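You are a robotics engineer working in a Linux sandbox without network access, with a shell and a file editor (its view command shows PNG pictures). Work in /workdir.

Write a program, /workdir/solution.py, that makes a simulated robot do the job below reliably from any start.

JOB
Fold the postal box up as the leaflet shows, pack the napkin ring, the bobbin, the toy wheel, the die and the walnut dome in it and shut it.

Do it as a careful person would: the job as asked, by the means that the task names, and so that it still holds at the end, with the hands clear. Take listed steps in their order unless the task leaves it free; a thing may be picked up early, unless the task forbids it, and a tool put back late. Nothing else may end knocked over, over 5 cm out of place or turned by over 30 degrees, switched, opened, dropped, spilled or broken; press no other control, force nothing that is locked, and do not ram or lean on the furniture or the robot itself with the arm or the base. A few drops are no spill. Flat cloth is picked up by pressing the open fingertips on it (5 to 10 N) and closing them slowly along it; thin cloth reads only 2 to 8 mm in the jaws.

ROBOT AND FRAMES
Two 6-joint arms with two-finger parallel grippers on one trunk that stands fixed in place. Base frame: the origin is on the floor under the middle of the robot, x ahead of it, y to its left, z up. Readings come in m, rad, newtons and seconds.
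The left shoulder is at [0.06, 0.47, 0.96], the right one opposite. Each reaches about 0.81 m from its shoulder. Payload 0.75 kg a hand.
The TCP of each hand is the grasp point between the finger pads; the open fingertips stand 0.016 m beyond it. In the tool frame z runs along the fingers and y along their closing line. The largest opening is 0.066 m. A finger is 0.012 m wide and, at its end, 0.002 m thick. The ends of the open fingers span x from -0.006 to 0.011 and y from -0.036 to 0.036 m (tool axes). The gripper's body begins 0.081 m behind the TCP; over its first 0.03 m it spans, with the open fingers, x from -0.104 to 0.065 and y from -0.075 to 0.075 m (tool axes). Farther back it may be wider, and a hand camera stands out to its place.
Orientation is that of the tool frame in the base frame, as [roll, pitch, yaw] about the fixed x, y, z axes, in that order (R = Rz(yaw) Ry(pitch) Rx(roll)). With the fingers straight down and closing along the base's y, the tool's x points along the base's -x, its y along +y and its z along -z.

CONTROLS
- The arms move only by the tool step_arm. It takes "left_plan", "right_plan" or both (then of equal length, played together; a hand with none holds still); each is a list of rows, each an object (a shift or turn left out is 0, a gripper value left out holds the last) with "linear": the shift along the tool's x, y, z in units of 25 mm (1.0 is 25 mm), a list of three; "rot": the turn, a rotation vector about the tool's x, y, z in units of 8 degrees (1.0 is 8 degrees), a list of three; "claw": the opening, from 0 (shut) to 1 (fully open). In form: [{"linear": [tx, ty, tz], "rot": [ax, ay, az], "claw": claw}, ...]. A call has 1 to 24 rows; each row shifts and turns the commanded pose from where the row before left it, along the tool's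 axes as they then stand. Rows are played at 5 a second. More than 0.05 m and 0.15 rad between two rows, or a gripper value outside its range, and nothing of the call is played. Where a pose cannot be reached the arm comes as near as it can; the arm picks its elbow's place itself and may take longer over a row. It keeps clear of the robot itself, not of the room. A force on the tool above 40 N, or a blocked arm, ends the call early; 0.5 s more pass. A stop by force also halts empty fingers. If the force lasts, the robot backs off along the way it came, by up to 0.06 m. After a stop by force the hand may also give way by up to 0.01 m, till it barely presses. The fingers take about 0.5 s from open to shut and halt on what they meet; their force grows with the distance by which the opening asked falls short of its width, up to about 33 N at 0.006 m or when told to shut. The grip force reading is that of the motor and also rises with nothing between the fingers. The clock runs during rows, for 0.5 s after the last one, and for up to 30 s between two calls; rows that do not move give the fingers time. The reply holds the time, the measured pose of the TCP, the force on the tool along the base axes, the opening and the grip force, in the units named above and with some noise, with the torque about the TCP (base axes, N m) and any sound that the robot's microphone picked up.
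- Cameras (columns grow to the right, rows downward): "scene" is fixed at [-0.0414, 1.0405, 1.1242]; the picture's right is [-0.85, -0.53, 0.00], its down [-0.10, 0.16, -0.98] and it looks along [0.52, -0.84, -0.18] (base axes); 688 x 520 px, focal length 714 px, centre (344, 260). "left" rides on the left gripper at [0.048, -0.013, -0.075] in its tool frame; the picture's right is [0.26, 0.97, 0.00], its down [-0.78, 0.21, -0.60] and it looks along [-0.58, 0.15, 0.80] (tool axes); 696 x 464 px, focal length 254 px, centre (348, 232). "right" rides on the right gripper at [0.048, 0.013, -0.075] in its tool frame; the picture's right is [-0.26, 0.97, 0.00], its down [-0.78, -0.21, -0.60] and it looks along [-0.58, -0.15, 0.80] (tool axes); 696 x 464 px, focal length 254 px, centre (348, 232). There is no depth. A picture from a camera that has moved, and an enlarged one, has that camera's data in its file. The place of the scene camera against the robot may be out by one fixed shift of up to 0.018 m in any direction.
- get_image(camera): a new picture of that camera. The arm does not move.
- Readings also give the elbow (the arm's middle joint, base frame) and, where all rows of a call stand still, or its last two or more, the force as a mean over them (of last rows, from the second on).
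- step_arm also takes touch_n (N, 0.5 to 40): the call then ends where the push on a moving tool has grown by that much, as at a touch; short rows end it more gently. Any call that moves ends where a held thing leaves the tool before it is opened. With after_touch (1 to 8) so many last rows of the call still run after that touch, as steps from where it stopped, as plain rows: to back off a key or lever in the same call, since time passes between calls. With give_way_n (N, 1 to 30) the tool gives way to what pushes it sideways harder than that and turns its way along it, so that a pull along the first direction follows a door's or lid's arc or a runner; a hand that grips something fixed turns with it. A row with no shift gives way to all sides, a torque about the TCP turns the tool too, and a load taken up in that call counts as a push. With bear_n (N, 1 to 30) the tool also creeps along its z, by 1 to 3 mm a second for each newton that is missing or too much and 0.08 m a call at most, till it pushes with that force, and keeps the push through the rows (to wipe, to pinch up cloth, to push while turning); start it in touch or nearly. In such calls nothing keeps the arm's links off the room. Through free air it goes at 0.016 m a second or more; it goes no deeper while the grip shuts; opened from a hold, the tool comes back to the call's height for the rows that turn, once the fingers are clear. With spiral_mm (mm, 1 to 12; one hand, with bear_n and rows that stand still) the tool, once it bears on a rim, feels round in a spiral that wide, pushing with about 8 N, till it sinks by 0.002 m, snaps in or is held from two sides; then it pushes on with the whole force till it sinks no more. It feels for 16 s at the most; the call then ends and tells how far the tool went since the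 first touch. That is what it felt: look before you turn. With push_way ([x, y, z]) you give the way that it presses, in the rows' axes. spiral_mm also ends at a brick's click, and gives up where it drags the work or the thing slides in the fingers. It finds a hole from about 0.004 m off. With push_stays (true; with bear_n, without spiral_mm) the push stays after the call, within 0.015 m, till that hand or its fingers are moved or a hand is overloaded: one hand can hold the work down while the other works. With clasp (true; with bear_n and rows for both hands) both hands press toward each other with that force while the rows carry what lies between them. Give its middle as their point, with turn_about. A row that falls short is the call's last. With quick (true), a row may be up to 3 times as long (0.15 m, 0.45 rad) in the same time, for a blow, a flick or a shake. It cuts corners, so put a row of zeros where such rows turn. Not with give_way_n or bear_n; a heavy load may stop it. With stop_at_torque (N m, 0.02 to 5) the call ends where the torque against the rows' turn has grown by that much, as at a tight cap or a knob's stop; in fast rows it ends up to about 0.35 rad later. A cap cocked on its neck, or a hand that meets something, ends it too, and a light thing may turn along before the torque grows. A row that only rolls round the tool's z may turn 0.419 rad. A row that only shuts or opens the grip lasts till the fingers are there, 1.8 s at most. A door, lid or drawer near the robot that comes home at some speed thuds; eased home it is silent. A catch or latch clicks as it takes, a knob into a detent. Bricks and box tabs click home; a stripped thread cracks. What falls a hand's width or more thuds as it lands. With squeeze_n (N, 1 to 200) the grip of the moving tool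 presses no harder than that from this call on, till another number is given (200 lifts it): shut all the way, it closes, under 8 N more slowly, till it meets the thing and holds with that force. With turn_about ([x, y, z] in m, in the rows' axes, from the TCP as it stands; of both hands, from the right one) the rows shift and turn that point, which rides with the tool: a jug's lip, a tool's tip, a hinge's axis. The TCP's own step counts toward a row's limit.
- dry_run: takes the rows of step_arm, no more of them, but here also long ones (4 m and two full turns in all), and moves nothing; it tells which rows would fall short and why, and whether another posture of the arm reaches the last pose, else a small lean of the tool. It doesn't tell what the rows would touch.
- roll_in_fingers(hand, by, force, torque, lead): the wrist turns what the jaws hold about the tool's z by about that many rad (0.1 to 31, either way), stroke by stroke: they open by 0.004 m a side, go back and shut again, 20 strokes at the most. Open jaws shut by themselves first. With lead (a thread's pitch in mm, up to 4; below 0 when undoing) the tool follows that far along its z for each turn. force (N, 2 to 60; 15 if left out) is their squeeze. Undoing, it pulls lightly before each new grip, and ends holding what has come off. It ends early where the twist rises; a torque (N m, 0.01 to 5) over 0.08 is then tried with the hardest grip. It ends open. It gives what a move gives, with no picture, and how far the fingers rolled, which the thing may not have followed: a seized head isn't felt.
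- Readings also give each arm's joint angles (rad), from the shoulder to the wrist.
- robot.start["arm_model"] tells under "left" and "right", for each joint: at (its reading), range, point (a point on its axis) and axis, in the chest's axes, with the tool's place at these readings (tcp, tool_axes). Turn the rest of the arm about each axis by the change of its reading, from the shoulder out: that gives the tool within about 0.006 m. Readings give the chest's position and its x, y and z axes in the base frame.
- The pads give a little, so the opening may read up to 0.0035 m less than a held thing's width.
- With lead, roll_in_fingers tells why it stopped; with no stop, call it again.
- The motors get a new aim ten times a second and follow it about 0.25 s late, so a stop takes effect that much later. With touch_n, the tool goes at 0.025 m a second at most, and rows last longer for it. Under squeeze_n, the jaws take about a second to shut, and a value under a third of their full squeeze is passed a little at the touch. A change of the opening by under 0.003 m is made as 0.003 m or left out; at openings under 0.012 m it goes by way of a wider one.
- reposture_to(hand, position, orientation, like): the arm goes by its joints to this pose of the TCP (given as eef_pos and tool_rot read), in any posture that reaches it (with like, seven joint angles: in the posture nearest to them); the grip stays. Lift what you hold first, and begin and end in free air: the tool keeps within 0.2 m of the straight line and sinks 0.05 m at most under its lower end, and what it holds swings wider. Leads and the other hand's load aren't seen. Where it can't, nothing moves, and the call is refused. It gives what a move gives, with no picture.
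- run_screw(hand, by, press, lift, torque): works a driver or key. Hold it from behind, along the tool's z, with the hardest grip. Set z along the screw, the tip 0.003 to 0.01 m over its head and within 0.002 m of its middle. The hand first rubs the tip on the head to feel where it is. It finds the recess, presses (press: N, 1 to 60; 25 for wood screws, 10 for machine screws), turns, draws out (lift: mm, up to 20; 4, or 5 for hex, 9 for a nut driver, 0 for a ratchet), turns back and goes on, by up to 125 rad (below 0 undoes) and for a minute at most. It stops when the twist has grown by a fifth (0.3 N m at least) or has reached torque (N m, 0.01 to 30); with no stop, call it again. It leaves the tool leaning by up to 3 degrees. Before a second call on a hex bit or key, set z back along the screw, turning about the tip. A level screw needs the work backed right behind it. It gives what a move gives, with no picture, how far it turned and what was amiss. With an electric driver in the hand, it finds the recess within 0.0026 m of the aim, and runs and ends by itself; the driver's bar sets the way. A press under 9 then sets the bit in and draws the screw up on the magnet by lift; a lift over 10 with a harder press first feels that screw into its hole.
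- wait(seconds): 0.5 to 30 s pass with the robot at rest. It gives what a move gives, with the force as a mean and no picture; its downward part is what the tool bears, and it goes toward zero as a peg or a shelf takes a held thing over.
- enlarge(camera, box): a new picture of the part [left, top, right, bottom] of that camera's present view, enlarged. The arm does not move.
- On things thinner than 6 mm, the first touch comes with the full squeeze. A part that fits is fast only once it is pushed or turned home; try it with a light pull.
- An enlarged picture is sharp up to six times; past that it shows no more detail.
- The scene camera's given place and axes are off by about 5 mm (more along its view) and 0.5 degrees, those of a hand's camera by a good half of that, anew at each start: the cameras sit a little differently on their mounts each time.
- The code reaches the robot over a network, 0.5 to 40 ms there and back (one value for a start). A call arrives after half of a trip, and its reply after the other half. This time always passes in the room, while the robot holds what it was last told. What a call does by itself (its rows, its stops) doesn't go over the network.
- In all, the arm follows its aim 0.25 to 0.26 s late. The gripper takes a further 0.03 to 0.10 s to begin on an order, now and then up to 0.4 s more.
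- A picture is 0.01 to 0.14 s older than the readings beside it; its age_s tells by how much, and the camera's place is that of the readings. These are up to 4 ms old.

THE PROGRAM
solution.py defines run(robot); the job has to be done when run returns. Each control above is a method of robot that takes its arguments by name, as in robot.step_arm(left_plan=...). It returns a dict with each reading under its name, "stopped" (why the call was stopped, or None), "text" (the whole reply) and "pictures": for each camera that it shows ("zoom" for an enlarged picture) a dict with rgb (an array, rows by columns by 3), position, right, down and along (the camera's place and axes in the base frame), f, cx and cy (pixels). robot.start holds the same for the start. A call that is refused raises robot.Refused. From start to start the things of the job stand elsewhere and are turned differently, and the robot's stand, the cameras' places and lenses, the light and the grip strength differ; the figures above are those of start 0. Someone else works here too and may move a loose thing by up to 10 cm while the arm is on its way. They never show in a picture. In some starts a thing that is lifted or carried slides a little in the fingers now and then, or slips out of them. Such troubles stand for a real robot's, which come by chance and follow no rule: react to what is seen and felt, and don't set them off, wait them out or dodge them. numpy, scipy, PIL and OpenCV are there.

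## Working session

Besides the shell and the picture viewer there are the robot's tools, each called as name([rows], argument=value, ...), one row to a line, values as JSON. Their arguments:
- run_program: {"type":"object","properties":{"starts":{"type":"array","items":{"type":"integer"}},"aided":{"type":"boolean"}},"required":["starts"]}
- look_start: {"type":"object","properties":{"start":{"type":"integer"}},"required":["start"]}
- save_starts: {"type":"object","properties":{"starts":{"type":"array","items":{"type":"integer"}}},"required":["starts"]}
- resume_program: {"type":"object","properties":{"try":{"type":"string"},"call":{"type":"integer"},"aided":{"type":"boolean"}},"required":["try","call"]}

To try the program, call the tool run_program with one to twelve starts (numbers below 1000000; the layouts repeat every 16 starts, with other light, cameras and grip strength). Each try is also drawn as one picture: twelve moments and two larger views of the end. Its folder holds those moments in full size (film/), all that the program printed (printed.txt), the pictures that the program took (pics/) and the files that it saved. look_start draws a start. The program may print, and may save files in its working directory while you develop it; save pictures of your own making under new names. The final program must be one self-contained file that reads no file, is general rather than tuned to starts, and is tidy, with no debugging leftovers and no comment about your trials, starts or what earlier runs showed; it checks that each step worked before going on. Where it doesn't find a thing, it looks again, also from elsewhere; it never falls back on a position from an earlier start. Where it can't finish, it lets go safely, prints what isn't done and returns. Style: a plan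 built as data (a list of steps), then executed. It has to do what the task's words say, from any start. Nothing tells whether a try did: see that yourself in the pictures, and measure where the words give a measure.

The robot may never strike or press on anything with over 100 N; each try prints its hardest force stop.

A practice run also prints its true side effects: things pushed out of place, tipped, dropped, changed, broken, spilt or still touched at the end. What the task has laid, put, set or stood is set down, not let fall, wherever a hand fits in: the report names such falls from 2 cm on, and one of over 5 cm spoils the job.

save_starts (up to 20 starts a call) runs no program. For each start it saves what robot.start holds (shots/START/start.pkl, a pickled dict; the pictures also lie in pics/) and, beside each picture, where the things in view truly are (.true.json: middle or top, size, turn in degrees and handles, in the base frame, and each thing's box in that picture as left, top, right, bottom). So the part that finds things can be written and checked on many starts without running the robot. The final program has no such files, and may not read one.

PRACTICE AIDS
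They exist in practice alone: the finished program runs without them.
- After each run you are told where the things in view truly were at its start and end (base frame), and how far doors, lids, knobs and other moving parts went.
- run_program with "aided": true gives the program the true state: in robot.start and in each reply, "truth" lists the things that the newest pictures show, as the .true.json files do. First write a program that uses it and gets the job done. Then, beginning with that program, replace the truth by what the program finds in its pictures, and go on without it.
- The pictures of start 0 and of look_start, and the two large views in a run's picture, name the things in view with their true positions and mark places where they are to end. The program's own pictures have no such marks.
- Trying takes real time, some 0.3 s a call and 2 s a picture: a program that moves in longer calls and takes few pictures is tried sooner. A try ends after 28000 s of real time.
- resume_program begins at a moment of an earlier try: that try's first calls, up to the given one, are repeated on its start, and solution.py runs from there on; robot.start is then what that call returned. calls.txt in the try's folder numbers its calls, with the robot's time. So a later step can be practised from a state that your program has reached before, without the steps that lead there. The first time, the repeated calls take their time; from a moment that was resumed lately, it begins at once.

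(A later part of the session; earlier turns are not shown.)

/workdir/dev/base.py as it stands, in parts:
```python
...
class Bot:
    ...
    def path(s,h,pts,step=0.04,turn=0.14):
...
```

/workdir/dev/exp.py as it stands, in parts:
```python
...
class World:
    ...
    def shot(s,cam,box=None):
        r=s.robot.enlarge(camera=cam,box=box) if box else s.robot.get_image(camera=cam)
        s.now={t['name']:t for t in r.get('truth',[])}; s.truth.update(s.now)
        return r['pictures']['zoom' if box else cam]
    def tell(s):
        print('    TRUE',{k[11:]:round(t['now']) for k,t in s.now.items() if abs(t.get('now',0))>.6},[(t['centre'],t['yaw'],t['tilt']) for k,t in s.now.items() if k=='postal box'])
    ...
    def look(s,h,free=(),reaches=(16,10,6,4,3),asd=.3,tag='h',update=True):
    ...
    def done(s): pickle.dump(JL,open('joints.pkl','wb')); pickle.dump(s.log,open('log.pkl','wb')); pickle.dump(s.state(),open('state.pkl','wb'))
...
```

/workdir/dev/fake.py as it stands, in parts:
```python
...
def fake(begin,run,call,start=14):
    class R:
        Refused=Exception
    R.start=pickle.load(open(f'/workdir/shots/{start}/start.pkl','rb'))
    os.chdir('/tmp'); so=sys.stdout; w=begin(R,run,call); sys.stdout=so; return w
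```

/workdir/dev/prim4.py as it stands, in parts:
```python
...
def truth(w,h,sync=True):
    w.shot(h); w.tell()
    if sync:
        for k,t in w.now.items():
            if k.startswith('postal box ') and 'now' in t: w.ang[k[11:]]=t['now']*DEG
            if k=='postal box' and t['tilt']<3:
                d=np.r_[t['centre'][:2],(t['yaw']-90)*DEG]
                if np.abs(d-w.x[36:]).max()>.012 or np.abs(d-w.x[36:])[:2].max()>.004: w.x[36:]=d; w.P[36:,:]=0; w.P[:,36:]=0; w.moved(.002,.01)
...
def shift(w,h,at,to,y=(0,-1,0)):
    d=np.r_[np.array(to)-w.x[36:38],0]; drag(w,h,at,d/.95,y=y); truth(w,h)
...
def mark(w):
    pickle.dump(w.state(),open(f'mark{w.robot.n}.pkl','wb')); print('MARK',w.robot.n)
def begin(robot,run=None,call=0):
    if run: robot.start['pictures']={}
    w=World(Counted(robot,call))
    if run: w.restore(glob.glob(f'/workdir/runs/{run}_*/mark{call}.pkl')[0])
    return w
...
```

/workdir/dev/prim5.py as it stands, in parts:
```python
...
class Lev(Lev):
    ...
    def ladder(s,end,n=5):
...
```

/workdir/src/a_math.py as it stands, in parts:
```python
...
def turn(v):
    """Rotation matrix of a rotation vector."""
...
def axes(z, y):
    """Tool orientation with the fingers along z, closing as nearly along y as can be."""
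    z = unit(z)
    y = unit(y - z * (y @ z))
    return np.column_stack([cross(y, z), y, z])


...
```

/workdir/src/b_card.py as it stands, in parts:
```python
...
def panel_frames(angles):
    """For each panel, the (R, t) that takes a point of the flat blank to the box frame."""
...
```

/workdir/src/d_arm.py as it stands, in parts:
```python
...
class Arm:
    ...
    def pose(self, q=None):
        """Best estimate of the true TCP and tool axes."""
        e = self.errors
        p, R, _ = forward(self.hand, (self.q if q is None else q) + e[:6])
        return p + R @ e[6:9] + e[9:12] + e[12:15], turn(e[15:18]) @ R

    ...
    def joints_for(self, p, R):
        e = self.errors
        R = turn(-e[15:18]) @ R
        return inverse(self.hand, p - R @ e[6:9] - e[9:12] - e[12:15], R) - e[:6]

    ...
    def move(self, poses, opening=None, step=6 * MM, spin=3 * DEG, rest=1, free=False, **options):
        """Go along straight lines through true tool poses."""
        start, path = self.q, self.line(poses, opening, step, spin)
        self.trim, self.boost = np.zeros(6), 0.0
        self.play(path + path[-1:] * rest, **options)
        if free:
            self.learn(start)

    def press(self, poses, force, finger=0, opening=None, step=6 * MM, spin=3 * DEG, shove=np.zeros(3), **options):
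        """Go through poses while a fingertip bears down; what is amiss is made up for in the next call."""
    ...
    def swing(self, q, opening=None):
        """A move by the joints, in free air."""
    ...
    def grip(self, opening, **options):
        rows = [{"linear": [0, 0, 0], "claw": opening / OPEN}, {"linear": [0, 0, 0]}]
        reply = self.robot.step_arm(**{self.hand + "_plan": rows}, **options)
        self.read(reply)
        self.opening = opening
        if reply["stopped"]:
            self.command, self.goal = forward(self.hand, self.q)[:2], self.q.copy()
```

```bash
cd /workdir; cat src/c_vision.py; cat dev/exp.py dev/prim3.py
```

```text
# ---------------------------------------------------------------- pictures

def nominal_mount(hand):
    """Place and axes (right, down, along) of a hand camera in its tool frame."""
    s = 1 if hand == "right" else -1
    along = unit([-0.5772, -0.1528 * s, 0.8022])
    right = unit([-0.256 * s, 0.9667, 0])
    right = unit(right - along * (right @ along))
    return np.array([48.2, 12.7 * s, -75.0]) * MM, np.column_stack([right, cross(along, right), along])


def stated_camera(pic):
    U, _, V = np.linalg.svd(np.column_stack([pic["right"], pic["down"], pic["along"]]))
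    return np.array(pic["position"], float), U @ V


def project(pic, c, R, pts):
    """Pixels and depths of points seen from a camera at c with axes R."""
    Y = (pts - c) @ R
    centre = np.array([pic["cx"], pic["cy"]]) - 0.5
    return centre + pic["f"] * Y[..., :2] / np.maximum(Y[..., 2:], 1e-4), Y[..., 2]


def profiles(image, px, normals, offsets):
    """Image values along short lines across an edge."""
    total = 0
    for side in (-1, 0, 1):
        start = px + side * normals[:, ::-1] * [1, -1]
        mx, my = [(start[:, j, None] + normals[:, j, None] * offsets).astype("f4") for j in (0, 1)]
        total = total + cv2.remap(image, mx, my, cv2.INTER_CUBIC, borderMode=cv2.BORDER_REPLICATE)
    return total / 3


def image_normals(px, ahead, outside):
    t = ahead - px
    n = (t / np.linalg.norm(t, axis=1)[:, None])[:, ::-1] * [1, -1]
    return n * np.sign(((outside - px) * n).sum(1))[:, None]


def finger_outline(opening):
    """Points on the fingers' silhouette (tool frame), points just ahead of them, and points inside."""
    rows = []
    for s in (1, -1):
        a, a2, b, b2, c = (np.array([x, s * (opening / MM / 2 + y), z]) * MM for x, y, z in (
            (7.6, 2.77, 16), (15.13, 18.76, -21.1), (-2.08, 0.2, 16), (-20.83, 5.36, -36.1), (7.6, 0.2, 16)))
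        for p, q, ts in ((a, a2, np.linspace(0.1, 1, 10)), (b, b2, np.linspace(0.1, 1, 10)),
                         (c, b, np.linspace(0.3, 0.7, 4))):
            rows += [(p + (q - p) * t, p + (q - p) * (t + 0.01), (a2 + b2 + b + c) / 4) for t in ts]
    return np.array(rows).transpose(1, 0, 2)


def fit_mount(pic, hand, opening):
    """Where the hand camera really sits, from the fingers in its picture; with the share that fitted."""
    c0, R0 = nominal_mount(hand)
    pts, ahead, within = finger_outline(opening)
    grey = pic["rgb"].astype("f4").mean(2)

    def pixels(d, p):
        return project(pic, c0 + d[:3] * MM, R0 @ turn(d[3:] * 1e-3), p)[0]

    d = np.zeros(6)
    for reach in (18, 12, 6, 4, 3):
        px = pixels(d, pts)
        n = -image_normals(px, pixels(d, ahead), pixels(d, within))
        offsets = np.arange(-reach - 1, reach + 1.1, 0.25)
        values = profiles(grey, px, n, offsets)
        rise = (values[:, 8:] - values[:, :-8]) * (values[:, :-8] < 75)
        found = rise.max(1) > 20
        edge = px + n * offsets[4:-4][rise.argmax(1)][:, None]
        fit = least_squares(lambda x: np.r_[((pixels(x, pts) - edge) * n).sum(1) * found, x * 0.1], d,
                            loss="soft_l1" if reach > 6 else "cauchy", f_scale=2 if reach > 6 else 0.5)
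        d = fit.x
    return (c0 + d[:3] * MM, R0 @ turn(d[3:] * 1e-3)), np.mean(found & (np.abs(fit.fun[:-6]) < 0.5))


def place_edges(frames, eye, which=slice(None)):
    """Edge points on the faces turned to the eye, with outward and face normals, and how squarely they are seen."""
    k = EDGE_PANEL[which]
    Rs = np.array([frames[name][0] for name in NAMES])[k]
    pts = np.einsum("nij,nj->ni", Rs, EDGE_AT[which]) + np.array([frames[name][1] for name in NAMES])[k]
    sight = eye - pts
    facing = (sight * Rs[:, :, 2]).sum(1) / np.linalg.norm(sight, axis=1)
    pts += Rs[:, :, 2] * (np.sign(facing) * HALF)[:, None]
    return pts, np.einsum("nij,nj->ni", Rs, EDGE_OUT[which]), Rs[:, :, 2], np.abs(facing)


def unhidden(frames, eye, pts, own):
    """Which points no other panel hides from the eye."""
    free = np.ones(len(pts), bool)
    for k, name in enumerate(NAMES):
        R, t = frames[name]
        a, b = (pts - t) @ R, (eye - t) @ R
        s = (np.sign(b[2]) * HALF * 0.9 - a[:, 2]) / (b[2] - a[:, 2] + 1e-12)
        i = np.flatnonzero((s > 0) & (s < 1) & (own != k) & free)
        if len(i):
            free[i[inside(PANELS[name]["poly"], (a[i] + s[i, None] * (b - a[i]))[:, :2])]] = False
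    return free


class View:
    """A picture prepared for fitting the card's edges."""

    def __init__(self, pic):
        self.pic = pic
        rgb = pic["rgb"].astype("f4")
        self.card = cv2.GaussianBlur(rgb[..., 0] - 0.5 * rgb[..., 2], (0, 0), 0.6)
        black = (rgb.max(2) < 75) & (rgb[..., 0] - rgb[..., 2] < 8 + 0.2 * rgb[..., 0])
        black = cv2.morphologyEx(black.astype("u1"), cv2.MORPH_OPEN, np.ones((7, 7), "u1"))
        self.robot = cv2.dilate(black, np.ones((9, 9), "u1")).astype("f4")

    def edges(self, c, R, angles):
        """The edge points in sight: indices, pixels and outward normals in the picture."""
        frames = panel_frames(angles)
        pts, out, face, facing = place_edges(frames, c)
        px, depth = project(self.pic, c, R, pts)
        size = np.array(self.card.shape[::-1])
        i = np.flatnonzero((facing > 0.12) & (depth > 0.02) & (px > 4).all(1) & (px < size - 5).all(1))
        i = i[self.robot[px[i, 1].astype(int), px[i, 0].astype(int)] == 0]
        i = i[unhidden(frames, c, pts[i], EDGE_PANEL[i])]
        ahead = project(self.pic, c, R, pts[i] + np.cross(face[i], out[i]) * MM)[0]
        return i, px[i], image_normals(px[i], ahead, project(self.pic, c, R, pts[i] + out[i] * MM)[0])

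    def steps(self, px, n, reach):
        """How strongly the card ends at each offset across the given edge points."""
        offsets = np.arange(-reach - 1, reach + 1.1, 0.25)
        values = profiles(self.card, px, n, offsets)
        offsets = offsets[4:-4]
        return offsets, (values[:, :-8] - values[:, 8:]) * (profiles(self.robot, px, n, offsets) < 0.5)

    def fit(self, c, R, angles, free, prior, reaches):
        """Refine the camera's pose in the box frame and the free angles; prior is their covariance."""
        angles, x, info = dict(angles), np.zeros(len(prior)), np.linalg.inv(prior)
        for reach in reaches:
            i, px, n = self.edges(c, R, angles)
            if len(i) < 8:
                return None
            offsets, drop = self.steps(px, n, reach)
            j = (np.minimum(drop, 60) * np.exp(-0.72 * (offsets / reach) ** 2)).argmax(1)
            row = np.arange(len(j))
            for _ in range(10):
                on = drop[row, np.minimum(j + 1, len(offsets) - 1)] > drop[row, j]
                j = j + on - (~on & (drop[row, np.maximum(j - 1, 0)] > drop[row, j]))
            edge, trust = px + n * offsets[j][:, None], np.clip((drop[row, j] - 6) / 15, 0, 1)
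            for _ in range(4):
                pts = place_edges(panel_frames(angles), c, i)[0]
                px, depth = project(self.pic, c, R, pts)
                miss = ((edge - px) * n).sum(1)
                slope = np.c_[n, -(n * ((pts - c) @ R)[:, :2]).sum(1) / depth] * (self.pic["f"] / depth)[:, None] @ R.T
                columns = [-slope, -np.cross(pts - c, slope)]
                for name in free:
                    at, _, _, axis = crease(name, angles)
                    moved = np.isin(EDGE_PANEL[i], CARRIED[name])
                    columns.append(((np.cross(axis, pts - at) * slope).sum(1) * moved)[:, None])
                J = np.hstack(columns)
                weight = trust / (1 + (5 * miss / reach) ** 2) ** 2 / (1 + reach / 4) ** 2
                normal = J.T @ (J * weight[:, None]) + info
                d = np.linalg.solve(normal, J.T @ (weight * miss) - info @ x)
                x, c, R = x + d, c + d[:3], turn(d[3:6]) @ R
                for name, change in zip(free, d[6:]):
                    angles[name] = angles.get(name, 0.0) + change
        good = (np.abs(miss) < 1.2) & (trust > 0.3)
        return dict(c=c, R=R, angles=angles, x=x, cov=np.linalg.inv(normal), good=good, panel=EDGE_PANEL[i])
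# development harness: tracking filter + logging
import sys,pickle,glob
for f in sorted(glob.glob('/workdir/src/[a-d]_*.py')): exec(compile(open(f).read(),f,'exec'))
np.set_printoptions(linewidth=200,suppress=True)
LOCAL=np.r_[[.7*MM]*3,[.2*DEG]*3]
JL=[]
_play=Arm.play
def play(self,rows,**o):
    q0=self.q.copy()
    try: _play(self,rows,**o)
    finally: JL.append(dict(h=self.hand,q0=q0,q=self.q.copy(),goal=self.goal.copy(),cmd=inverse(self.hand,*self.command),sense=self.sense.copy(),T=self.torque.copy(),aim=rows[-1][1:],n=len(rows),F=self.force.copy()))
Arm.play=play
class World:
    def __init__(s,robot):
        sys.stdout=open('out.txt','w',buffering=1)
        s.robot=robot; s.x=np.zeros(39); one=np.r_[np.array([.3,.6,.8,1,1.8,3.5])*DEG,[1*MM]*3,[2.5*MM]*3,LOCAL]
        s.P=np.diag(np.r_[one,one,.003,.003,.02]**2); s.arms={h:Arm(robot,h,s.x[18*k:18*k+18]) for k,h in enumerate(('left','right'))}
        s.ang={}; s.n=0; s.truth={t['name']:t for t in robot.start.get('truth',[])}; s.log=[]
        for h,a in s.arms.items():
            if h in robot.start['pictures']:
                m,g=fit_mount(robot.start['pictures'][h],h,a.width); a.mount=m; print(h,'mount',(m[0]*1e3).round(1),g)
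        if s.truth: s.cheat()
    def cheat(s):
        t=s.truth['postal box']; s.x[36:]=t['centre'][0],t['centre'][1],(t['yaw']-90)*DEG
        for n in NAMES[1:]:
            if 'postal box '+n in s.truth: s.ang[n]=s.truth['postal box '+n]['now']*DEG
    def box(s): return np.array([s.x[36],s.x[37],TABLE+HALF]),turn(UP*s.x[38])
    def W(s,p,R): t,B=s.box(); return t+B@p,B@R
    def B(s,p,R): t,B=s.box(); return B.T@(p-t),B.T@R
    def moved(s,d=.005,a=.03): s.P[36:,36:]+=np.diag([d,d,a])**2
    def shot(s,cam,box=None):
        r=s.robot.enlarge(camera=cam,box=box) if box else s.robot.get_image(camera=cam)
        s.now={t['name']:t for t in r.get('truth',[])}; s.truth.update(s.now)
        return r['pictures']['zoom' if box else cam]
    def tell(s):
        print('    TRUE',{k[11:]:round(t['now']) for k,t in s.now.items() if abs(t.get('now',0))>.6},[(t['centre'],t['yaw'],t['tilt']) for k,t in s.now.items() if k=='postal box'])
    def scene(s,at,half=.13,tag='s'):
        sc=s.robot.start['pictures']['scene'] if 'scene' in s.robot.start['pictures'] else s.__dict__.setdefault('sc',None) or s.shot('scene'); s.sc=sc
        px,z=project(sc,*stated_camera(sc),s.W(np.array(at)*MM,np.eye(3))[0]); r=half*sc['f']/z
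        x0=int(np.clip(px[0]-r,0,688-2*r)); y0=int(np.clip(px[1]-r*.76,0,520-1.52*r))
        p=s.shot('scene',[x0,y0,int(x0+2*r),int(y0+1.51*r)]); s.n+=1; cv2.imwrite(f'v{s.n:03d}_{tag}.png',p['rgb'][...,::-1]); s.tell()
    def look(s,h,free=(),reaches=(16,10,6,4,3),asd=.3,tag='h',update=True):
        a=s.arms[h]; k=18*(h=='right'); pic=s.shot(h); v=View(pic)
        keep=np.exp(-a.travel/.7); a.travel=0; i=slice(k+12,k+18); s.x[i]*=keep; s.P[i]*=keep; s.P[:,i]*=keep; s.P[i,i]+=np.diag(LOCAL**2)*(1-keep**2)
        p,R=a.pose(); c=p+R@a.mount[0]; t,B=s.box(); H=np.zeros((6,39)); L=np.eye(6); L[:3,3:]=-skew(c-p)
        H[:,k:k+6]=L@forward(h,a.q)[2]; H[:3,k+6:k+9]=R; H[:3,k+9:k+12]=np.eye(3); H[:,i]=L; H[0,36]=H[1,37]=H[5,38]=-1; H[:3,38]=-cross(UP,c-t)
        H=np.vstack([B.T@H[:3],B.T@H[3:]]); S=H@s.P@H.T+np.diag([.2*MM]*3+[.05*DEG]*3)**2
        prior=np.eye(6+len(free))*asd**2; prior[:6,:6]=S; c0,R0=s.B(c,R@a.mount[1])
        f=v.fit(c0,R0,s.ang,free,prior,reaches); s.n+=1
        s.log.append(dict(pic=pic,c=c0,R=R0,ang=dict(s.ang),free=free,prior=prior,truth=s.now,n=s.n))
        im=pic['rgb'].copy()
        if f:
            if update:
                G=s.P@H.T@np.linalg.inv(S); s.x+=G@f['x'][:6]; s.P-=G@(S-f['cov'][:6,:6])@G.T; s.ang=f['angles']
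            print(f'  look {s.n}',len(f['good']),f['good'].mean().round(2),'dx',(f['x'][:3]*1e3).round(1),(f['x'][3:6]/DEG).round(1),'box',s.x[36:38].round(4),round(s.x[38]/DEG+90,1),{n:round(f['angles'][n]/DEG) for n in free})
            for q,g in zip(v.edges(f['c'],f['R'],f['angles'])[1],range(9999)): cv2.circle(im,tuple(np.round(q).astype(int)),1,(255,0,0),-1)
        cv2.imwrite(f'v{s.n:03d}_{tag}.png',im[...,::-1]); s.tell(); return f
    def rep(s,h,tag=''):
        a=s.arms[h]; p,R=s.B(*a.pose()); g,Rg=s.B(*a.pose(a.goal)); t,B=s.box()
        print(tag,'tip',((p+R@TIP)*1e3).round(1),'err',((p-g)*1e3).round(1),(turn_of(R@Rg.T)/DEG).round(1),'F',(B.T@a.force).round(1),'T',(B.T@a.torque).round(2),'w',round(a.width*1e3,1),a.squeeze,[l for l in a.text.split('\n') if 'sound' in l or 'hear' in l or 'click' in l])
    def done(s): pickle.dump(JL,open('joints.pkl','wb')); pickle.dump(s.log,open('log.pkl','wb')); pickle.dump(s.state(),open('state.pkl','wb'))
    def state(s): return dict(x=s.x.copy(),P=s.P.copy(),ang=dict(s.ang),arms={h:{k:v for k,v in a.__dict__.items() if k not in('robot','errors')} for h,a in s.arms.items()})
    def restore(s,path):
        d=pickle.load(open(path,'rb')); s.x[:]=d['x']; s.P=d['P']; s.ang=d['ang']
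        for h,a in s.arms.items(): a.__dict__.update(d['arms'][h])
def tool(at,z,y,finger=0,opening=0.):
    """pose with a fingertip (finger=+-1 along y) or the middle between the tips at a point"""
    R=axes(np.array(z,float),np.array(y,float)); return np.array(at,float)-R@(TIP+Y_*finger*opening/2),R
from exp import *
LEN={'side':43,'wing':35,'flap':34,'inner wall':40,'front wall':43}
def length(n): return [v for k,v in LEN.items() if k in n][0]
def needed(L,phi,d,t):
    e=np.array([np.cos(phi*DEG),np.sin(phi*DEG)]); n=np.array([e[1],-e[0]])
    Q=np.r_[np.linspace(0,L,200)[:,None]*e+1.5*n,[L*e-1.5*n]]-(-d,1.5)
    x=Q@(np.cos(t*DEG),np.sin(t*DEG)); h=Q@(-np.sin(t*DEG),np.cos(t*DEG))
    return (x-np.tan(5.5*DEG)*h)[h>=0].max()
class Lever:
    def __init__(s,w,name,along=0,flip=1,lean=0,h='right',see=None,free=None):
        s.w,s.h,s.a,s.name,s.flip,s.lean=w,h,w.arms[h],name,flip,lean; s.free=free or [name]
        at,s.out,s.up,s.axis=crease(name,w.ang); s.at=at+s.axis*along*MM; s.L=length(name); s.see=see; s.log=[]
    def pose(s,t,o,v,z=None):
        T=turn(s.axis*t*DEG); R=axes(T@-s.up,s.flip*(T@s.out))@turn(Y_*s.lean*DEG)
        z=1.5+max(0,2*np.sin(t*DEG))+4.8*abs(np.sin(s.lean*DEG)) if z is None else z
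        return s.w.W(s.at+(s.out*v+s.up*z)*MM-R@(TIP-Y_*s.flip*o*MM/2),R)
    def tips(s):
        f=lambda k:(s.w.B(s.a.tip(k*s.flip),np.eye(3))[0]-s.at)/MM
        i,o=f(-1),f(1); return i@s.out,i@s.up,o@s.out,o@s.up,i@s.axis
    def note(s,tag,shot=False):
        a=s.a; i=s.tips(); T=(s.w.box()[1].T@a.torque)@s.axis; F=s.w.box()[1].T@a.force
        e=turn_of(a.pose()[1]@a.pose(a.goal)[1].T)/DEG
        print(f'   {tag}: in {i[0]:.1f} {i[1]-1.5:.1f} al {i[4]:.1f} out {i[2]:.1f} {i[3]+1.5:.1f} F {F@s.out:.0f} {F@s.axis:.0f} {F[2]:.0f} T {T:.2f} w {a.width/MM:.1f} S {a.squeeze:.0f} e {np.linalg.norm(e):.1f} b {a.boost:.0f}',[l for l in a.text.split('\n') if 'ound' in l] or '')
        if shot and s.see: s.w.scene(*s.see)
        return i,T
    def hover(s,t,o,d,z):
        a,w=s.a,s.w; a.swing(a.joints_for(*s.pose(t,o,-d,z)),o*MM); w.look(s.h,free=s.free,reaches=(24,16,10,6,4,3))
    def land(s,t,o,d,N):
        a=s.a; a.move([s.pose(t,o,-d)],step=3*MM,rest=0); s.start=a.tip(-s.flip); a.press([s.pose(t,o,-d)],N-4,-s.flip); a.press([s.pose(t,o,-d)],N,-s.flip); return s.note('press')
    def leave(s,t,v,o=66,z=60):
        a,w=s.a,s.w; shift=a.tip(-s.flip)-s.start
        a.press([(*s.pose(t,o,v),o*MM)],8,-s.flip,squeeze_n=200); a.move([s.pose(t*.7,o,v,8),s.pose(0,o,v,z)],step=12*MM,spin=5*DEG); w.moved(.005,.02)
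        w.look(s.h,free=s.free,reaches=(32,24,16,10,6,4,3)); print('  REST',{n:round(w.ang[n]/DEG) for n in s.free}); return w.ang[s.name]/DEG
    def pinch(s,first,end,N,S,d=20,z=60):
        a,w,L=s.a,s.w,s.L; o=min(66,L+d+5); d=o-L-5; t=-np.arcsin(2.3/o)/DEG
        print('PINCH',s.name,first,end,N,S,d); s.hover(t,o,d,z)
        a.move([s.pose(t,o,-d,14)],free=True); a.settle(*s.pose(t,o,-d,11),tries=2); w.look(s.h,free=s.free)
        i,T=s.land(t,o,d,N)
        for k in range(4*first):
            gap=i[3]-i[1]+3
            if T>-.4: t+=.6
            elif gap>1.3: t-=(gap-.8)/o/DEG
            elif abs(a.force[2]-N)<3: break
            a.press([s.pose(t,o,-d)],N,-s.flip); i,T=s.note('adj')
        a.grip(0,squeeze_n=S); v=s.note('sq')[0][0]
        for ts in np.array_split(np.linspace(0,end,int(end/2.6)+1),int(end/7)+1):
            o=a.width/MM
            if o<L*.7: break
            a.press([s.pose(t,o,v) for t in ts],N,-s.flip); s.note(f'{ts[-1]:.0f}')
        w.shot(s.h); w.tell(); peak=w.now.get('postal box '+s.name,{}).get('now',0)
        w.ang[s.name]=max(w.ang.get(s.name,0),.6*(end*1.5-14)*DEG)
        return s.leave(ts[-1],v,z=z)
    def roll(s,end,N=20,S=14,T=26,hold=0):
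        a,w,L=s.a,s.w,s.L; s.hover(0,66,min(L+5,61-L*np.cos(w.ang[s.name])),65); f0=w.ang[s.name]/DEG; d=min(L+5,61-L*np.cos(f0*DEG))
        print('ROLL',s.name,round(f0),end,round(d)); a.move([s.pose(0,66,-d,12)],free=True); d=-s.land(0,66,d,N)[0][0]
        f1=max(f0+20,T+np.arcsin(min(1,(L*np.sin(f0*DEG)+d*np.sin(T*DEG))/L))/DEG) if f0<50 else f0+30
        way=[(t,f) for t,f in zip(np.linspace(0,T,7),np.linspace(f0,f1,7))]+[(T-(f>140)*(f-140)*.2,f) for f in np.linspace(f1,end,9)[1:]]
        def at(t,f,pre=1): o=needed(L,f,d,t)-pre; return (*s.pose(t,o,-d),o*MM)
        for k in range(0,15,3):
            a.press([at(*x) for x in way[k:k+3]],N,-s.flip,squeeze_n=S); s.note(f'{way[k+2][0]:.0f} {way[k+2][1]:.0f} o {a.opening*1e3:.1f}',k>=9)
        if hold: w.robot.wait(seconds=hold)
        r=.585*(end-14); w.ang[s.name]=r*DEG
        a.press([at(T,f,0) for f in np.linspace(end,r+10,5)[1:]],N*.7,-s.flip)
        return s.leave(T*.6,-d)
    def ladder(s,end):
        for k in range(7):
            f=s.w.ang.get(s.name,0)/DEG
            try:
                if f<3: s.pinch(1,16,27,16,16)
                elif f<22: s.pinch(0,40,20,11)
                elif f<.585*(end-14)-4: s.roll(min(end,140) if f<50 else end)
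                else: return
            except Failed as e:
                print('FAILED',e); a=s.a; a.grip(.066,squeeze_n=200); p,R=a.pose(); a.move([(p+UP*.04,R)]); s.w.moved()
def drag(w,h,at,shift,y=(1,0,0),P=12):
    a=w.arms[h]; p,R=w.W(*tool(np.array([*at,1.5])*MM,-UP,y)); a.swing(a.joints_for(p+UP*.05,R),.004); w.look(h)
    a.move([(p,R)],rest=0); a.press([(p,R)],P); a.press([(p,R)],P); p0=a.pose()[0]
    for t in np.linspace(0,1,5)[1:]: a.press([(p+shift*t,R)],P,step=10*MM); w.rep(h,'dragged')
    p1=a.pose()[0]; a.move([(p1+UP*.1,R)],opening=.066); w.x[36:38]+=(p1-p0)[:2]; w.moved(.01,.03); print('hand moved',p1-p0); w.look(h,reaches=(48,32,32,24,16,10,6,4,3))
def resume(robot,run):
    robot.start['pictures']={}
    w=World(robot); w.restore(glob.glob(f'/workdir/runs/{run}_*/state.pkl')[0]); return w
```

```bash
cd /workdir; cat dev/prim4.py dev/prim5.py dev/prim6.py dev/fake.py dev/show.sh
```

```text
from prim3 import *
def truth(w,h,sync=True):
    w.shot(h); w.tell()
    if sync:
        for k,t in w.now.items():
            if k.startswith('postal box ') and 'now' in t: w.ang[k[11:]]=t['now']*DEG
            if k=='postal box' and t['tilt']<3:
                d=np.r_[t['centre'][:2],(t['yaw']-90)*DEG]
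                if np.abs(d-w.x[36:]).max()>.012 or np.abs(d-w.x[36:])[:2].max()>.004: w.x[36:]=d; w.P[36:,:]=0; w.P[:,36:]=0; w.moved(.002,.01)
def sounds(a): return [l for l in a.text.split('\n') if re.search('ound|hear|click|thud',l)] or ''
def stuck(L,d,f0,t0,t):
    """flap angle when its edge keeps its place on the pad"""
    h=L*np.sin((f0-t0)*DEG)-d*np.sin(t0*DEG)
    return t+np.arcsin(np.clip((h+d*np.sin(t*DEG))/L,-1,1))/DEG
class Lev(Lever):
    def outer(s,t,o,v,z=-1.5):
        z+=4.8*abs(np.sin(s.lean*DEG)); return s.pose(t,o,v-o*np.cos(t*DEG),z-o*np.sin(t*DEG))
    def stroke(s,t0,end,N,S,f0,hold=0):
        a,L=s.a,s.L; a.grip(a.width-(9+8*(f0>3))*MM,squeeze_n=S); i=s.note('sq')[0]; v=i[0]; w0=a.width/MM
        d=w0-needed(L,f0,0,t0)
        gap=lambda t:needed(L,stuck(L,d,f0,t0,t),d,t)
        t=t0
        way=[t0]
        while way[-1]<end: way.append(way[-1]+min(.3+.25*(way[-1]-t0),.8 if f0<3 else 1.4))
        for ts in np.split(np.array(way[1:]),[4,21] if f0<3 else [4,14,23]):
            off=a.width/MM-gap(t)
            a.press([(*s.pose(t,gap(t)+off,v),min(a.opening,(gap(t)+off-7)*MM)) for t in ts],N,-s.flip); t=ts[-1]; s.note(f'{t:.0f} exp {gap(t):.1f} {stuck(L,d,f0,t0,t):.0f}')
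            if a.width/MM-gap(t)-off<-4.5: 
                p,R=a.pose(); a.move([(p+UP*.03,R)]); raise Failed('lost the edge')
        if hold: s.w.robot.wait(seconds=hold)
        truth(s.w,s.h,False)
        o=a.width/MM; a.opening=a.width+MM; v=s.tips()[0]
        a.press([(*s.pose(t,min(66,o+k),v),min(66,o+k)*MM) for k in (4,7.5)],14,-s.flip); s.note('open')
        return t,v,stuck(L,d,f0,t0,t)
    def lift(s,ends=((16,21,16),(40,20,12)),d=16,z=60,hold=0):
        a,w,L=s.a,s.w,s.L; o=min(66,L+d+8); d=o-L-8; f0=w.ang.get(s.name,0)/DEG
        print('LIFT',s.name); a.swing(a.joints_for(*s.outer(-6,o,L+3.2,z)),o*MM); w.look(s.h,free=s.free,reaches=(24,16,10,6,4,3))
        a.move([s.outer(-6,o,L+3.2,10)],free=True); a.settle(*s.outer(-6,o,L+3.2,8),tries=1); w.look(s.h,free=s.free)
        a.move([s.outer(-6,o,L+3.2)],step=3*MM,rest=0); a.press([s.outer(-6,o,L+3.2)],8,s.flip); s.note('touch')
        a.grip((L+d)*MM); i=s.note('close')[0]
        t=-np.arcsin(3/(L+d))/DEG; N=ends[0][1]
        a.press([s.outer(t,L+d,i[2])],N-6,-s.flip*.3); s.note('both'); a.press([s.outer(t,L+d,i[2])],N,-s.flip*.6); s.note('press')
        for k,(end,N,S) in enumerate(ends):
            te,v,peak=s.stroke(t,end,N,S,f0,hold*(k==len(ends)-1)); f0=max(f0,.585*(peak-14)); t=0
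            if k<len(ends)-1:
                a.press([(*s.pose(te/2,o,v),o*MM)],16,-s.flip,spin=4*DEG); a.press([s.pose(-1,o,v)],ends[k+1][1],-s.flip,spin=4*DEG); s.note('back')
        oo=a.opening/MM; a.move([s.pose(te,oo,v,12),(*s.pose(0,o,v,z),o*MM)],step=10*MM,spin=5*DEG); truth(w,s.h)
def held(w,name,uv,down,flip,ang):
    Rp,tp=panel_frames({**w.ang,**{k:v*DEG for k,v in ang.items()}})[name]
    R=axes(Rp@np.r_[down,0][:3],flip*Rp[:,2]); return w.W(Rp@np.r_[uv,0][:3]*MM+tp-R@TIP,R)
def face(w,h,name,along,flip=1,lean=0,t0=-35,t1=45,depth=18,hold=0,see=None,S=20):
    a=w.arms[h]; lv=Lever(w,name,along,flip,lean,h); L=lv.L; print('FACE',name)
    def at(t,o,v,z,f):
        T=turn(lv.axis*t*DEG); R=axes(T@-lv.up,flip*(T@lv.out))@turn(Y_*lean*DEG)
        return w.W(lv.at+(lv.out*v+lv.up*z)*MM-R@(TIP+Y_*f*flip*o*MM/2),R)
    on=lambda t,s:at(t,0,-s*np.sin(t*DEG),s*np.cos(t*DEG),0)
    a.swing(a.joints_for(*at(t0,24,L+15,45,0)),.024); truth(w,h); w.look(h,free=[name],reaches=(32,24,16,10,6,4,3))
    f=w.ang[name]; E=np.array([L*np.cos(f),L*np.sin(f)]); z=np.array([np.sin(t0*DEG),-np.cos(t0*DEG)]); c=np.array([np.cos(t0*DEG),np.sin(t0*DEG)])
    lo=E+z*depth+c*4; lo=lo-z*max(0,(1.5-lo[1])/-z[1])
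    a.move([at(t0,24,*(lo+(12,12)),1),at(t0,24,*lo,1)],step=4*MM); w.rep(h,'straddle')
    a.grip(0,squeeze_n=S); w.rep(h,'grip')
    m=w.B(a.tip(),np.eye(3))[0]-lv.at; s=m@lv.up/MM/np.cos(t0*DEG); dv=m@lv.out/MM+s*np.sin(t0*DEG); print('   s',s.round(1),'dv',dv.round(1))
    w.x[36:38]+=(w.box()[1]@lv.out*dv*MM)[:2]
    for ts in np.array_split(np.linspace(t0,t1,16),2):
        a.move([on(t,s) for t in ts],rest=0); w.rep(h,f'face {ts[-1]:.0f}')
    if see: w.scene(*see)
    if hold: w.robot.wait(seconds=hold)
    truth(w,h,False); r=.585*(t1+90-14)-90+8
    a.move([on(t,s) for t in np.linspace(t1,r,8)],spin=5*DEG)
    a.grip(.03,squeeze_n=200); a.move([on(r,90)],step=12*MM); w.moved(.004,.01); truth(w,h)
def shift(w,h,at,to,y=(0,-1,0)):
    d=np.r_[np.array(to)-w.x[36:38],0]; drag(w,h,at,d/.95,y=y); truth(w,h)
class Counted:
    """counts the robot's calls so that a try can be resumed at a mark"""
    def __init__(s,robot,n=0): s.r=robot; s.n=n; s.start=robot.start; s.Refused=robot.Refused
    def __getattr__(s,k):
        def call(**o):
            s.n+=1; return getattr(s.r,k)(**o)
        return call
def mark(w):
    pickle.dump(w.state(),open(f'mark{w.robot.n}.pkl','wb')); print('MARK',w.robot.n)
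def begin(robot,run=None,call=0):
    if run: robot.start['pictures']={}
    w=World(Counted(robot,call))
    if run: w.restore(glob.glob(f'/workdir/runs/{run}_*/mark{call}.pkl')[0])
    return w
def zoom(w,h,at,half=40,tag='z'):
    """hand camera close-up round a point of the tool frame (mm)"""
    a=w.arms[h]; Y=(np.array(at)*MM-a.mount[0])@a.mount[1]; px=np.array([348,232])+254*Y[:2]/Y[2]
    p=w.shot(h,[int(px[0]-half*1.5),int(px[1]-half),int(px[0]+half*1.5),int(px[1]+half)]); w.n+=1; cv2.imwrite(f'v{w.n:03d}_{tag}.png',p['rgb'][...,::-1]); w.tell()
def calibrate(w,h='right'):
    a=w.arms[h]
    for at,z,y in (((-.05,0,.16),(0,0,-1),(1,0,0)),((-.12,.03,.12),(.3,-.3,-1),(1,-1,0)),((-.2,0.03,.1),(0,-.3,-1),(0,-1,0)),((-.2,0.05,.08),(0,.3,-1),(0,-1,0))):
        a.swing(a.joints_for(*w.W(*tool(at,z,y)))); w.look(h,reaches=(32,32,24,16,10,6,4,3))

def retry(w,f,n=4,h='right'):
    for k in range(n):
        try: return f()
        except Failed as e:
            print('FAILED',str(e)[:120]); a=w.arms[h]; p,R=a.pose(); a.move([(p+UP*.03,R)]); a.move([(p+UP*.06,R)],opening=.066); w.moved(); truth(w,h)
from prim4 import *
class Lev(Lev):
    def phi(s,tag):
        s.w.shot(s.h); n=s.w.now; f=n.get('postal box '+s.name,{}).get('now',np.nan)
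        if s.name=='inner wall': f+=n['postal box wall top']['now']*47/40
        s.note(f'{tag} phi {f:.1f}')
    def down(s,o,v,N,z=60):
        a,w=s.a,s.w; t=-np.arcsin(3/o)/DEG
        a.swing(a.joints_for(*s.outer(t,o,v,z)),o*MM); w.look(s.h,free=s.free,reaches=(24,16,10,6,4,3)); truth(w,s.h)
        a.move([s.outer(t,o,v,10)],free=True); a.settle(*s.outer(t,o,v,8),tries=1)
        a.move([s.outer(t,o,v)],step=3*MM,rest=0); a.press([s.outer(t,o,v)],14,0)
        for k in range(3):
            a.press([s.outer(t,o,v)],N,-s.flip*.4)
            if abs(a.force[2]-N)<3: break
        s.note('press'); return t
    def off(s,t,z=60):
        a=s.a; o=a.width/MM; a.opening=a.width+MM; v=s.tips()[0]; o2=min(66,o+8)
        a.press([(*s.pose(t,o2,v),o2*MM)],12,-s.flip)
        a.move([s.pose(t,o2,v,10),(*s.pose(0,66,v,z),.066)],step=10*MM,spin=5*DEG); truth(s.w,s.h)
    def pry(s,end,N=29,S=13,d=20,B=7):
        a,L=s.a,s.L; f0=s.w.ang.get(s.name,0)/DEG
        if s.name=='inner wall': f0+=s.w.ang.get('wall top',0)/DEG
        v=L*np.cos(f0*DEG)+4+2*np.sin(f0*DEG); o=min(66,v+d); print('PRY',s.name,round(f0),end)
        t=t0=s.down(o,v,N); d=o-v-1
        gap=lambda t:needed(L,stuck(L,d,f0,t0,t),d,t)
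        a.grip((gap(t0)-10)*MM,squeeze_n=S); i=s.note('sq')[0]; v=i[0]; inward=-s.w.box()[1]@s.out
        way=[t0]
        while way[-1]<end: way.append(min(end,way[-1]+min(1+.25*(way[-1]-t0),3)))
        for ts in np.array_split(way[1:],len(way)//3):
            off=a.width/MM-gap(t); c=min(a.opening,(gap(ts[-1])+off-7)*MM); c=a.opening if a.opening-c<1e-4 else min(c,a.opening-3.1*MM)
            a.play([(a.joints_for(*s.pose(x,gap(x)+off,v)),c,N,-s.flip,inward*B*min(1,(x-t0)/3)) for x in ts],squeeze_n=S if t<14 else S-1.5); a.adapt(N); t=ts[-1]
            s.note(f'{t:.0f} exp {gap(t)+off:.1f} {stuck(L,d,f0,t0,t):.0f}')
            if a.width/MM-gap(t)-off<-4.5 or a.squeeze<3: print('LOST'); break
        s.phi('end'); s.off(t)
    def roll(s,end,N=26,S=16,T=40,hold=0):
        a,w,L=s.a,s.w,s.L; f0=w.ang[s.name]/DEG; v=L*np.cos(f0*DEG)+5; o=min(66,v+L+8); print('ROLL',s.name,round(f0),end)
        t0=s.down(o,v,N-6); d=-s.tips()[0]
        T=min(T,np.arcsin(min(1,(L-15)/d))/DEG) if end>145 else T
        f1=min(end-15,T+65)
        way=[(t0+(T-t0)*k,f0+(f1-f0)*k**.8) for k in np.linspace(0,1,13)[1:]]+[(T-(f>140)*(f-140)*.2,f) for f in np.linspace(f1,end,7)[1:]]
        def at(t,f,pre=3.5): o=needed(L,f,d,t); return (*s.pose(t,o-pre/3,-d),(o-pre)*MM)
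        for k in range(0,18,3):
            a.press([at(*x) for x in way[k:k+3]],N,-s.flip,squeeze_n=S,spin=5*DEG); s.phi(f'{way[k+2][0]:.0f} {way[k+2][1]:.0f} o {a.opening*1e3:.1f}')
        if hold: w.robot.wait(seconds=hold)
        r=.585*(end-14); w.ang[s.name]=r*DEG
        a.press([at(T,f,0) for f in np.linspace(end,r+10,5)[1:]],N*.6,-s.flip); s.off(T)
    def ladder(s,end,n=5):
        for k in range(n):
            f=(s.w.ang.get(s.name,0)+(s.name=='inner wall')*s.w.ang.get('wall top',0))/DEG
            try:
                if f<3 and s.name!='inner wall': s.pry(15)
                elif f<24: s.pry(40,N=25,S=11,B=3)
                elif f<.585*(end-14)-3: s.roll(min(end,125) if f<55 else end)
                else: return
                mark(s.w)
            except Failed as e:
                print('FAILED',str(e)[:100]); a=s.a; p,R=a.pose(); a.move([(p+UP*.02,R)]); a.move([(p+UP*.06,R)],opening=.066); s.w.moved(); truth(s.w,s.h)
from prim5 import *
def finger_pts(top=50):
    """corners of a finger's cross sections: x, distance out from the pad's tip, height over the tip (mm)"""
    hs=np.arange(0,top+1,2.)
    return np.array([(x,y,h) for h in hs for x in (-2.08-.36*h,7.6+.203*h) for y in (.1*h,2.7+.43*h)])
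FP=finger_pts()
def straddle(P,Q,t,flip,lean=0):
    """tool pose (box frame, mm) with one fingertip on P and the other above Q, tilted by t degrees; and the opening"""
    c=unit(np.r_[Q-P,0]); o=np.linalg.norm(Q-P)/np.cos(t*DEG); T=turn(cross(c,UP)*t*DEG)
    R=axes(T@-UP,flip*(T@c))@turn(Y_*lean*DEG); z=1.5+max(0,2*np.sin(t*DEG))+4.8*abs(np.sin(lean*DEG))
    return np.r_[P,z]-R@(TIP/MM-Y_*flip*o/2),R,o
def ear_path(name,ang,flip,end=176,rho=27,lean=0,th0=0,pa=72,T=26):
    su=1 if 'front' in name else -1; sv=1 if 'right' in name else -1; L=55 if su>0 else 49
    H=np.array([83.2*su,81.5*sv]); pol=lambda r,a:H+r*np.array([su*np.cos(a*DEG),-sv*np.sin(a*DEG)])
    P=pol(L+5,pa); path=[]
    for th in np.r_[th0-14,np.arange(th0,end,6),end]:
        t=np.interp(th,(95,140),(0,T)); side=name.split()[0]+' side'
        Rp,tp=panel_frames({side:min(ang[side],np.interp(th,(0,20,90),(ang[side],88*DEG,ang[side]))),name:th*DEG})[name]; tp=tp/MM; dl=12
        for k in range(8):
            p,R,o=straddle(P,pol(rho,th-dl),t,flip,lean)
            X=p+np.c_[FP[:,0],flip*(o/2+FP[:,1]),16-FP[:,2]]@R.T; Y=(X-tp)@Rp
            ok=(Y[:,1]*sv<122.4)&(Y[:,0]*su>84); dl+=.8*(Y[ok,2].max()+1.5)/rho/DEG
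        path.append((p*MM,R,o*MM,th,dl,X[ok][Y[ok,2].argmax()]))
    return path
def ear(w,h,name,flip,N=14,**k):
    a=w.arms[h]; print('EAR',name); path=ear_path(name,w.ang,flip,th0=round(w.ang.get(name,0)/DEG),**k)
    at=lambda i,z=0:(*w.W(path[i][0]+UP*z*MM,path[i][1]),min(.066,path[i][2]))
    a.swing(a.joints_for(*at(0,75)[:2]),at(0)[2]); w.look(h,reaches=(24,16,10,6,4,3)); truth(w,h)
    a.move([at(0,50)],free=True); a.move([at(0,10)],free=True); a.move([at(0)],step=3*MM,rest=0); a.press([at(0)],N,-flip*.9); w.rep(h,'down')
    for ii in np.array_split(np.arange(1,len(path)),6):
        a.press([at(i) for i in ii],N,-flip,squeeze_n=12,spin=6*DEG,step=8*MM); w.rep(h,f'ear {path[ii[-1]][3]:.0f}'); w.shot(h); w.tell()
    back=[i for i in range(len(path)) if path[i][3]>=80][::-1]
    a.press([at(i) for i in back[::2]],N*.7,-flip,spin=8*DEG,step=10*MM); a.move([at(back[-1],70)],step=12*MM); truth(w,h)
import sys,os,pickle; sys.path.insert(0,'/workdir/dev')
def fake(begin,run,call,start=14):
    class R:
        Refused=Exception
    R.start=pickle.load(open(f'/workdir/shots/{start}/start.pkl','rb'))
    os.chdir('/tmp'); so=sys.stdout; w=begin(R,run,call); sys.stdout=so; return w
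tail -n +${2:-15} /workdir/runs/$1*/out.txt | grep -v "  look" | sed 's/\[(\[0.*//; s/ \[\]$//' | tr -s ' ' | paste -sd'~' | sed 's/~ TRUE//g; s/~/\n/g' | cut -c1-${3:-200}
```

View /workdir/start0/pics/000_scene.png

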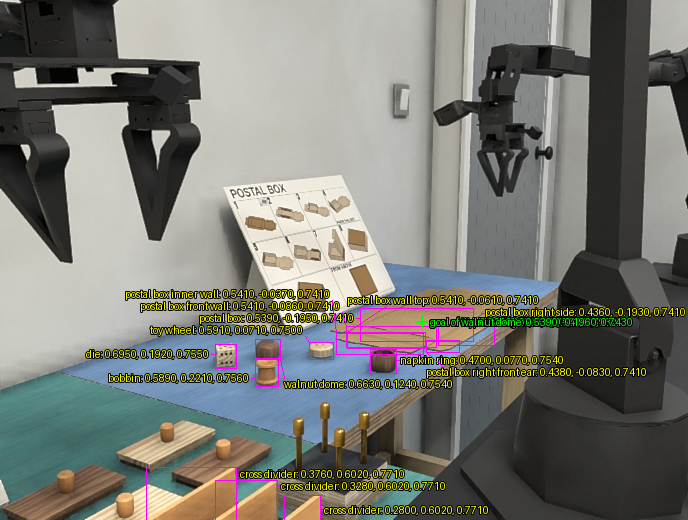

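```bash
cd /workdir; ls runs | tail -5; ls runs/047*; ls shots/1 shots/1/pics; cat dev/mont.py; python3 -c "
import numpy as np; np.set_printoptions(suppress=True,precision=3); print(np.load('dev/true_poses.npy'))"
```

```text
043_start14
044_start14
045_start14
046_start14
047_start14
calls.txt
film
film.png
joints.pkl
log.pkl
mark170.pkl
mark195.pkl
out.txt
pics
printed.txt
solution.py
state.pkl
v001_h.png
v002_h.png
shots/1:
pics
start.pkl

shots/1/pics:
000_left.json
000_left.png
000_left.true.json
000_right.json
000_right.png
000_right.true.json
000_scene.json
000_scene.png
000_scene.true.json
import sys,glob
from PIL import Image, ImageDraw
def mont(files,out,cols=2,scale=1.0):
    ims=[Image.open(f).convert('RGB') for f in files]
    w=int(max(i.width for i in ims)*scale); h=int(max(i.height for i in ims)*scale)
    W=Image.new('RGB',(w*cols,h*((len(ims)+cols-1)//cols)))
    for k,(i,f) in enumerate(zip(ims,files)):
        i=i.resize((int(i.width*scale),int(i.height*scale)),Image.LANCZOS)
        ImageDraw.Draw(i).text((3,3),f.split('/')[-1],fill=(255,255,0))
        W.paste(i,((k%cols)*w,(k//cols)*h))
    W.save(out)
if __name__=='__main__':
    mont(sys.argv[4:],sys.argv[1],int(sys.argv[2]),float(sys.argv[3]))
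[[ 0.539 -0.195  7.84 ]
 [ 0.261 -0.194  0.519]
 [ 0.293 -0.206  0.831]
 [ 0.255 -0.203  0.875]
 [ 0.295 -0.21   0.7  ]
 [ 0.313 -0.273  0.696]
 [ 0.271 -0.193  0.638]
 [ 0.28  -0.165  0.862]
 [ 0.265 -0.175  0.845]
 [ 0.305 -0.189  0.613]
 [ 0.258 -0.25   0.744]
 [ 0.317 -0.192  0.86 ]
 [ 0.277 -0.225  0.785]
 [ 0.27  -0.239  0.585]
 [ 0.53  -0.196 -4.623]
 [ 0.308 -0.209  0.876]]
```

```bash
cd /workdir; cat > dev/prim7.py <<'E'
from prim6 import *
def ear_pose(w,name,side,th,flip,rho,zt,lean=0):
    su=1 if 'front' in name else -1; sv=1 if 'right' in name else -1
    Rp,tp=panel_frames({name.split()[0]+' side':side*DEG,name:th*DEG})[name]
    R=axes(Rp@(0,-sv,0),flip*Rp[:,2])@turn(Y_*lean*DEG)
    return w.W(Rp@np.array([su*(83.2+rho),sv*(81.5+zt),0])*MM+tp-R@TIP,R)
def margin(a,poses):
    q=np.array([a.joints_for(*p[:2]) for p in poses])
    if np.isnan(q).any() or np.abs(np.diff(q,axis=0)).max()>2: return -9
    return min((q[:,4]-.2).min(),(q[:,2]-.45).min(),(3.0-np.abs(q[:,5])).min(),(1.2-q[:,1]).min(),(2.15-q[:,4]).min())
def ear2(w,h,name,end=158,N=8,rho=36,zt=26,up=87):
    a=w.arms[h]; s0=w.ang[name.split()[0]+' side']/DEG; t0=w.ang.get(name,0)/DEG
    flip=max((1,-1),key=lambda f:margin(a,[ear_pose(w,name,up,t,f,rho,zt) for t in np.linspace(t0,end,9)]))
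    at=lambda s,t,z=zt:ear_pose(w,name,s,t,flip,rho,z); print('EAR',name,flip,round(s0),round(t0))
    a.swing(a.joints_for(*at(s0,t0,75)),.03); w.look(h,reaches=(24,16,10,6,4,3)); truth(w,h)
    a.move([at(s0,t0,50)],free=True); a.move([at(s0,t0)],free=True); a.grip(0,squeeze_n=200); w.rep(h,'grip')
    a.press([at(up,t0)],N); w.rep(h,'down')
    for ts in np.array_split(np.linspace(t0,end,21)[1:],4):
        a.press([at(up,t) for t in ts],N,spin=8.3*DEG); w.rep(h,f'ear {ts[-1]:.0f}'); w.shot(h); w.tell()
    a.press([at(up,t) for t in np.linspace(end,92,9)[1:]],N*.7,spin=8.3*DEG,step=10*MM)
    a.move([(*at(up,92),.024)]); a.move([at(up,92,80)],step=12*MM); truth(w,h)
E
cat > /tmp/t.py <<'E'
import sys; sys.path.insert(0,'/workdir/dev')
from prim7 import *
from fake import fake
w=fake(begin,'047',195); a=w.arms['right']; w.x[36:38]=.485,-.36
for al in (-40,-20,0,20,40):
  for lean in (-15,-8,0,8,15):
    o=[]
    for flip in (1,-1):
        l=Lev(w,'left side',al,flip,lean); o.append(margin(a,[l.pose(t,60,-20) for t in range(-3,45,6)]))
    print(al,lean,np.round(o,2),end=' | ')
  print()
for n in NAMES:
  if 'ear' in n: print(n,[round(margin(a,[ear_pose(w,n,87,t,f,36,26) for t in range(0,161,20)]),2) for f in (1,-1)])
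E
python3 /tmp/t.py
```

```text
-40 -15 [-9 -9] | -40 -8 [-9 -9] | -40 0 [-9.   -0.02] | -40 8 [-9.    0.16] | -40 15 [0.06 0.19] | 
-20 -15 [-9 -9] | -20 -8 [-9 -9] | -20 0 [-9.   -0.04] | -20 8 [-0.06  0.13] | -20 15 [0.09 0.21] | 
0 -15 [-9 -9] | 0 -8 [-9 -9] | 0 0 [-9.   -0.07] | 0 8 [-0.03  0.1 ] | 0 15 [0.11 0.23] | 
20 -15 [-9 -9] | 20 -8 [-9 -9] | 20 0 [-9 -9] | 20 8 [-0.01  0.07] | 20 15 [0.14 0.23] | 
40 -15 [-9 -9] | 40 -8 [-9 -9] | 40 0 [-9 -9] | 40 8 [0.02 0.04] | 40 15 [0.17 0.2 ] | 
right front ear [-9, np.float64(0.49)]
right back ear [np.float64(0.45), -9]
left front ear [-9, np.float64(0.26)]
left back ear [np.float64(0.34), -9]
```

```bash
cd /workdir; cat > solution.py <<'E'
import sys; sys.path.insert(0,'/workdir/dev')
from prim7 import *
def run(robot):
    w=begin(robot,'047',195); a=w.arms['right']; h='right'
    try:
        ear2(w,h,'right front ear'); ear2(w,h,'right back ear')
        shift(w,h,(0,-10),(.485,-.36)); mark(w)
        Lev(w,'left side',10,-1,12).ladder(141,5); mark(w)
    except Failed as e: print('FAILED',e)
    finally: w.done()
E
```

```text
(no output)
```

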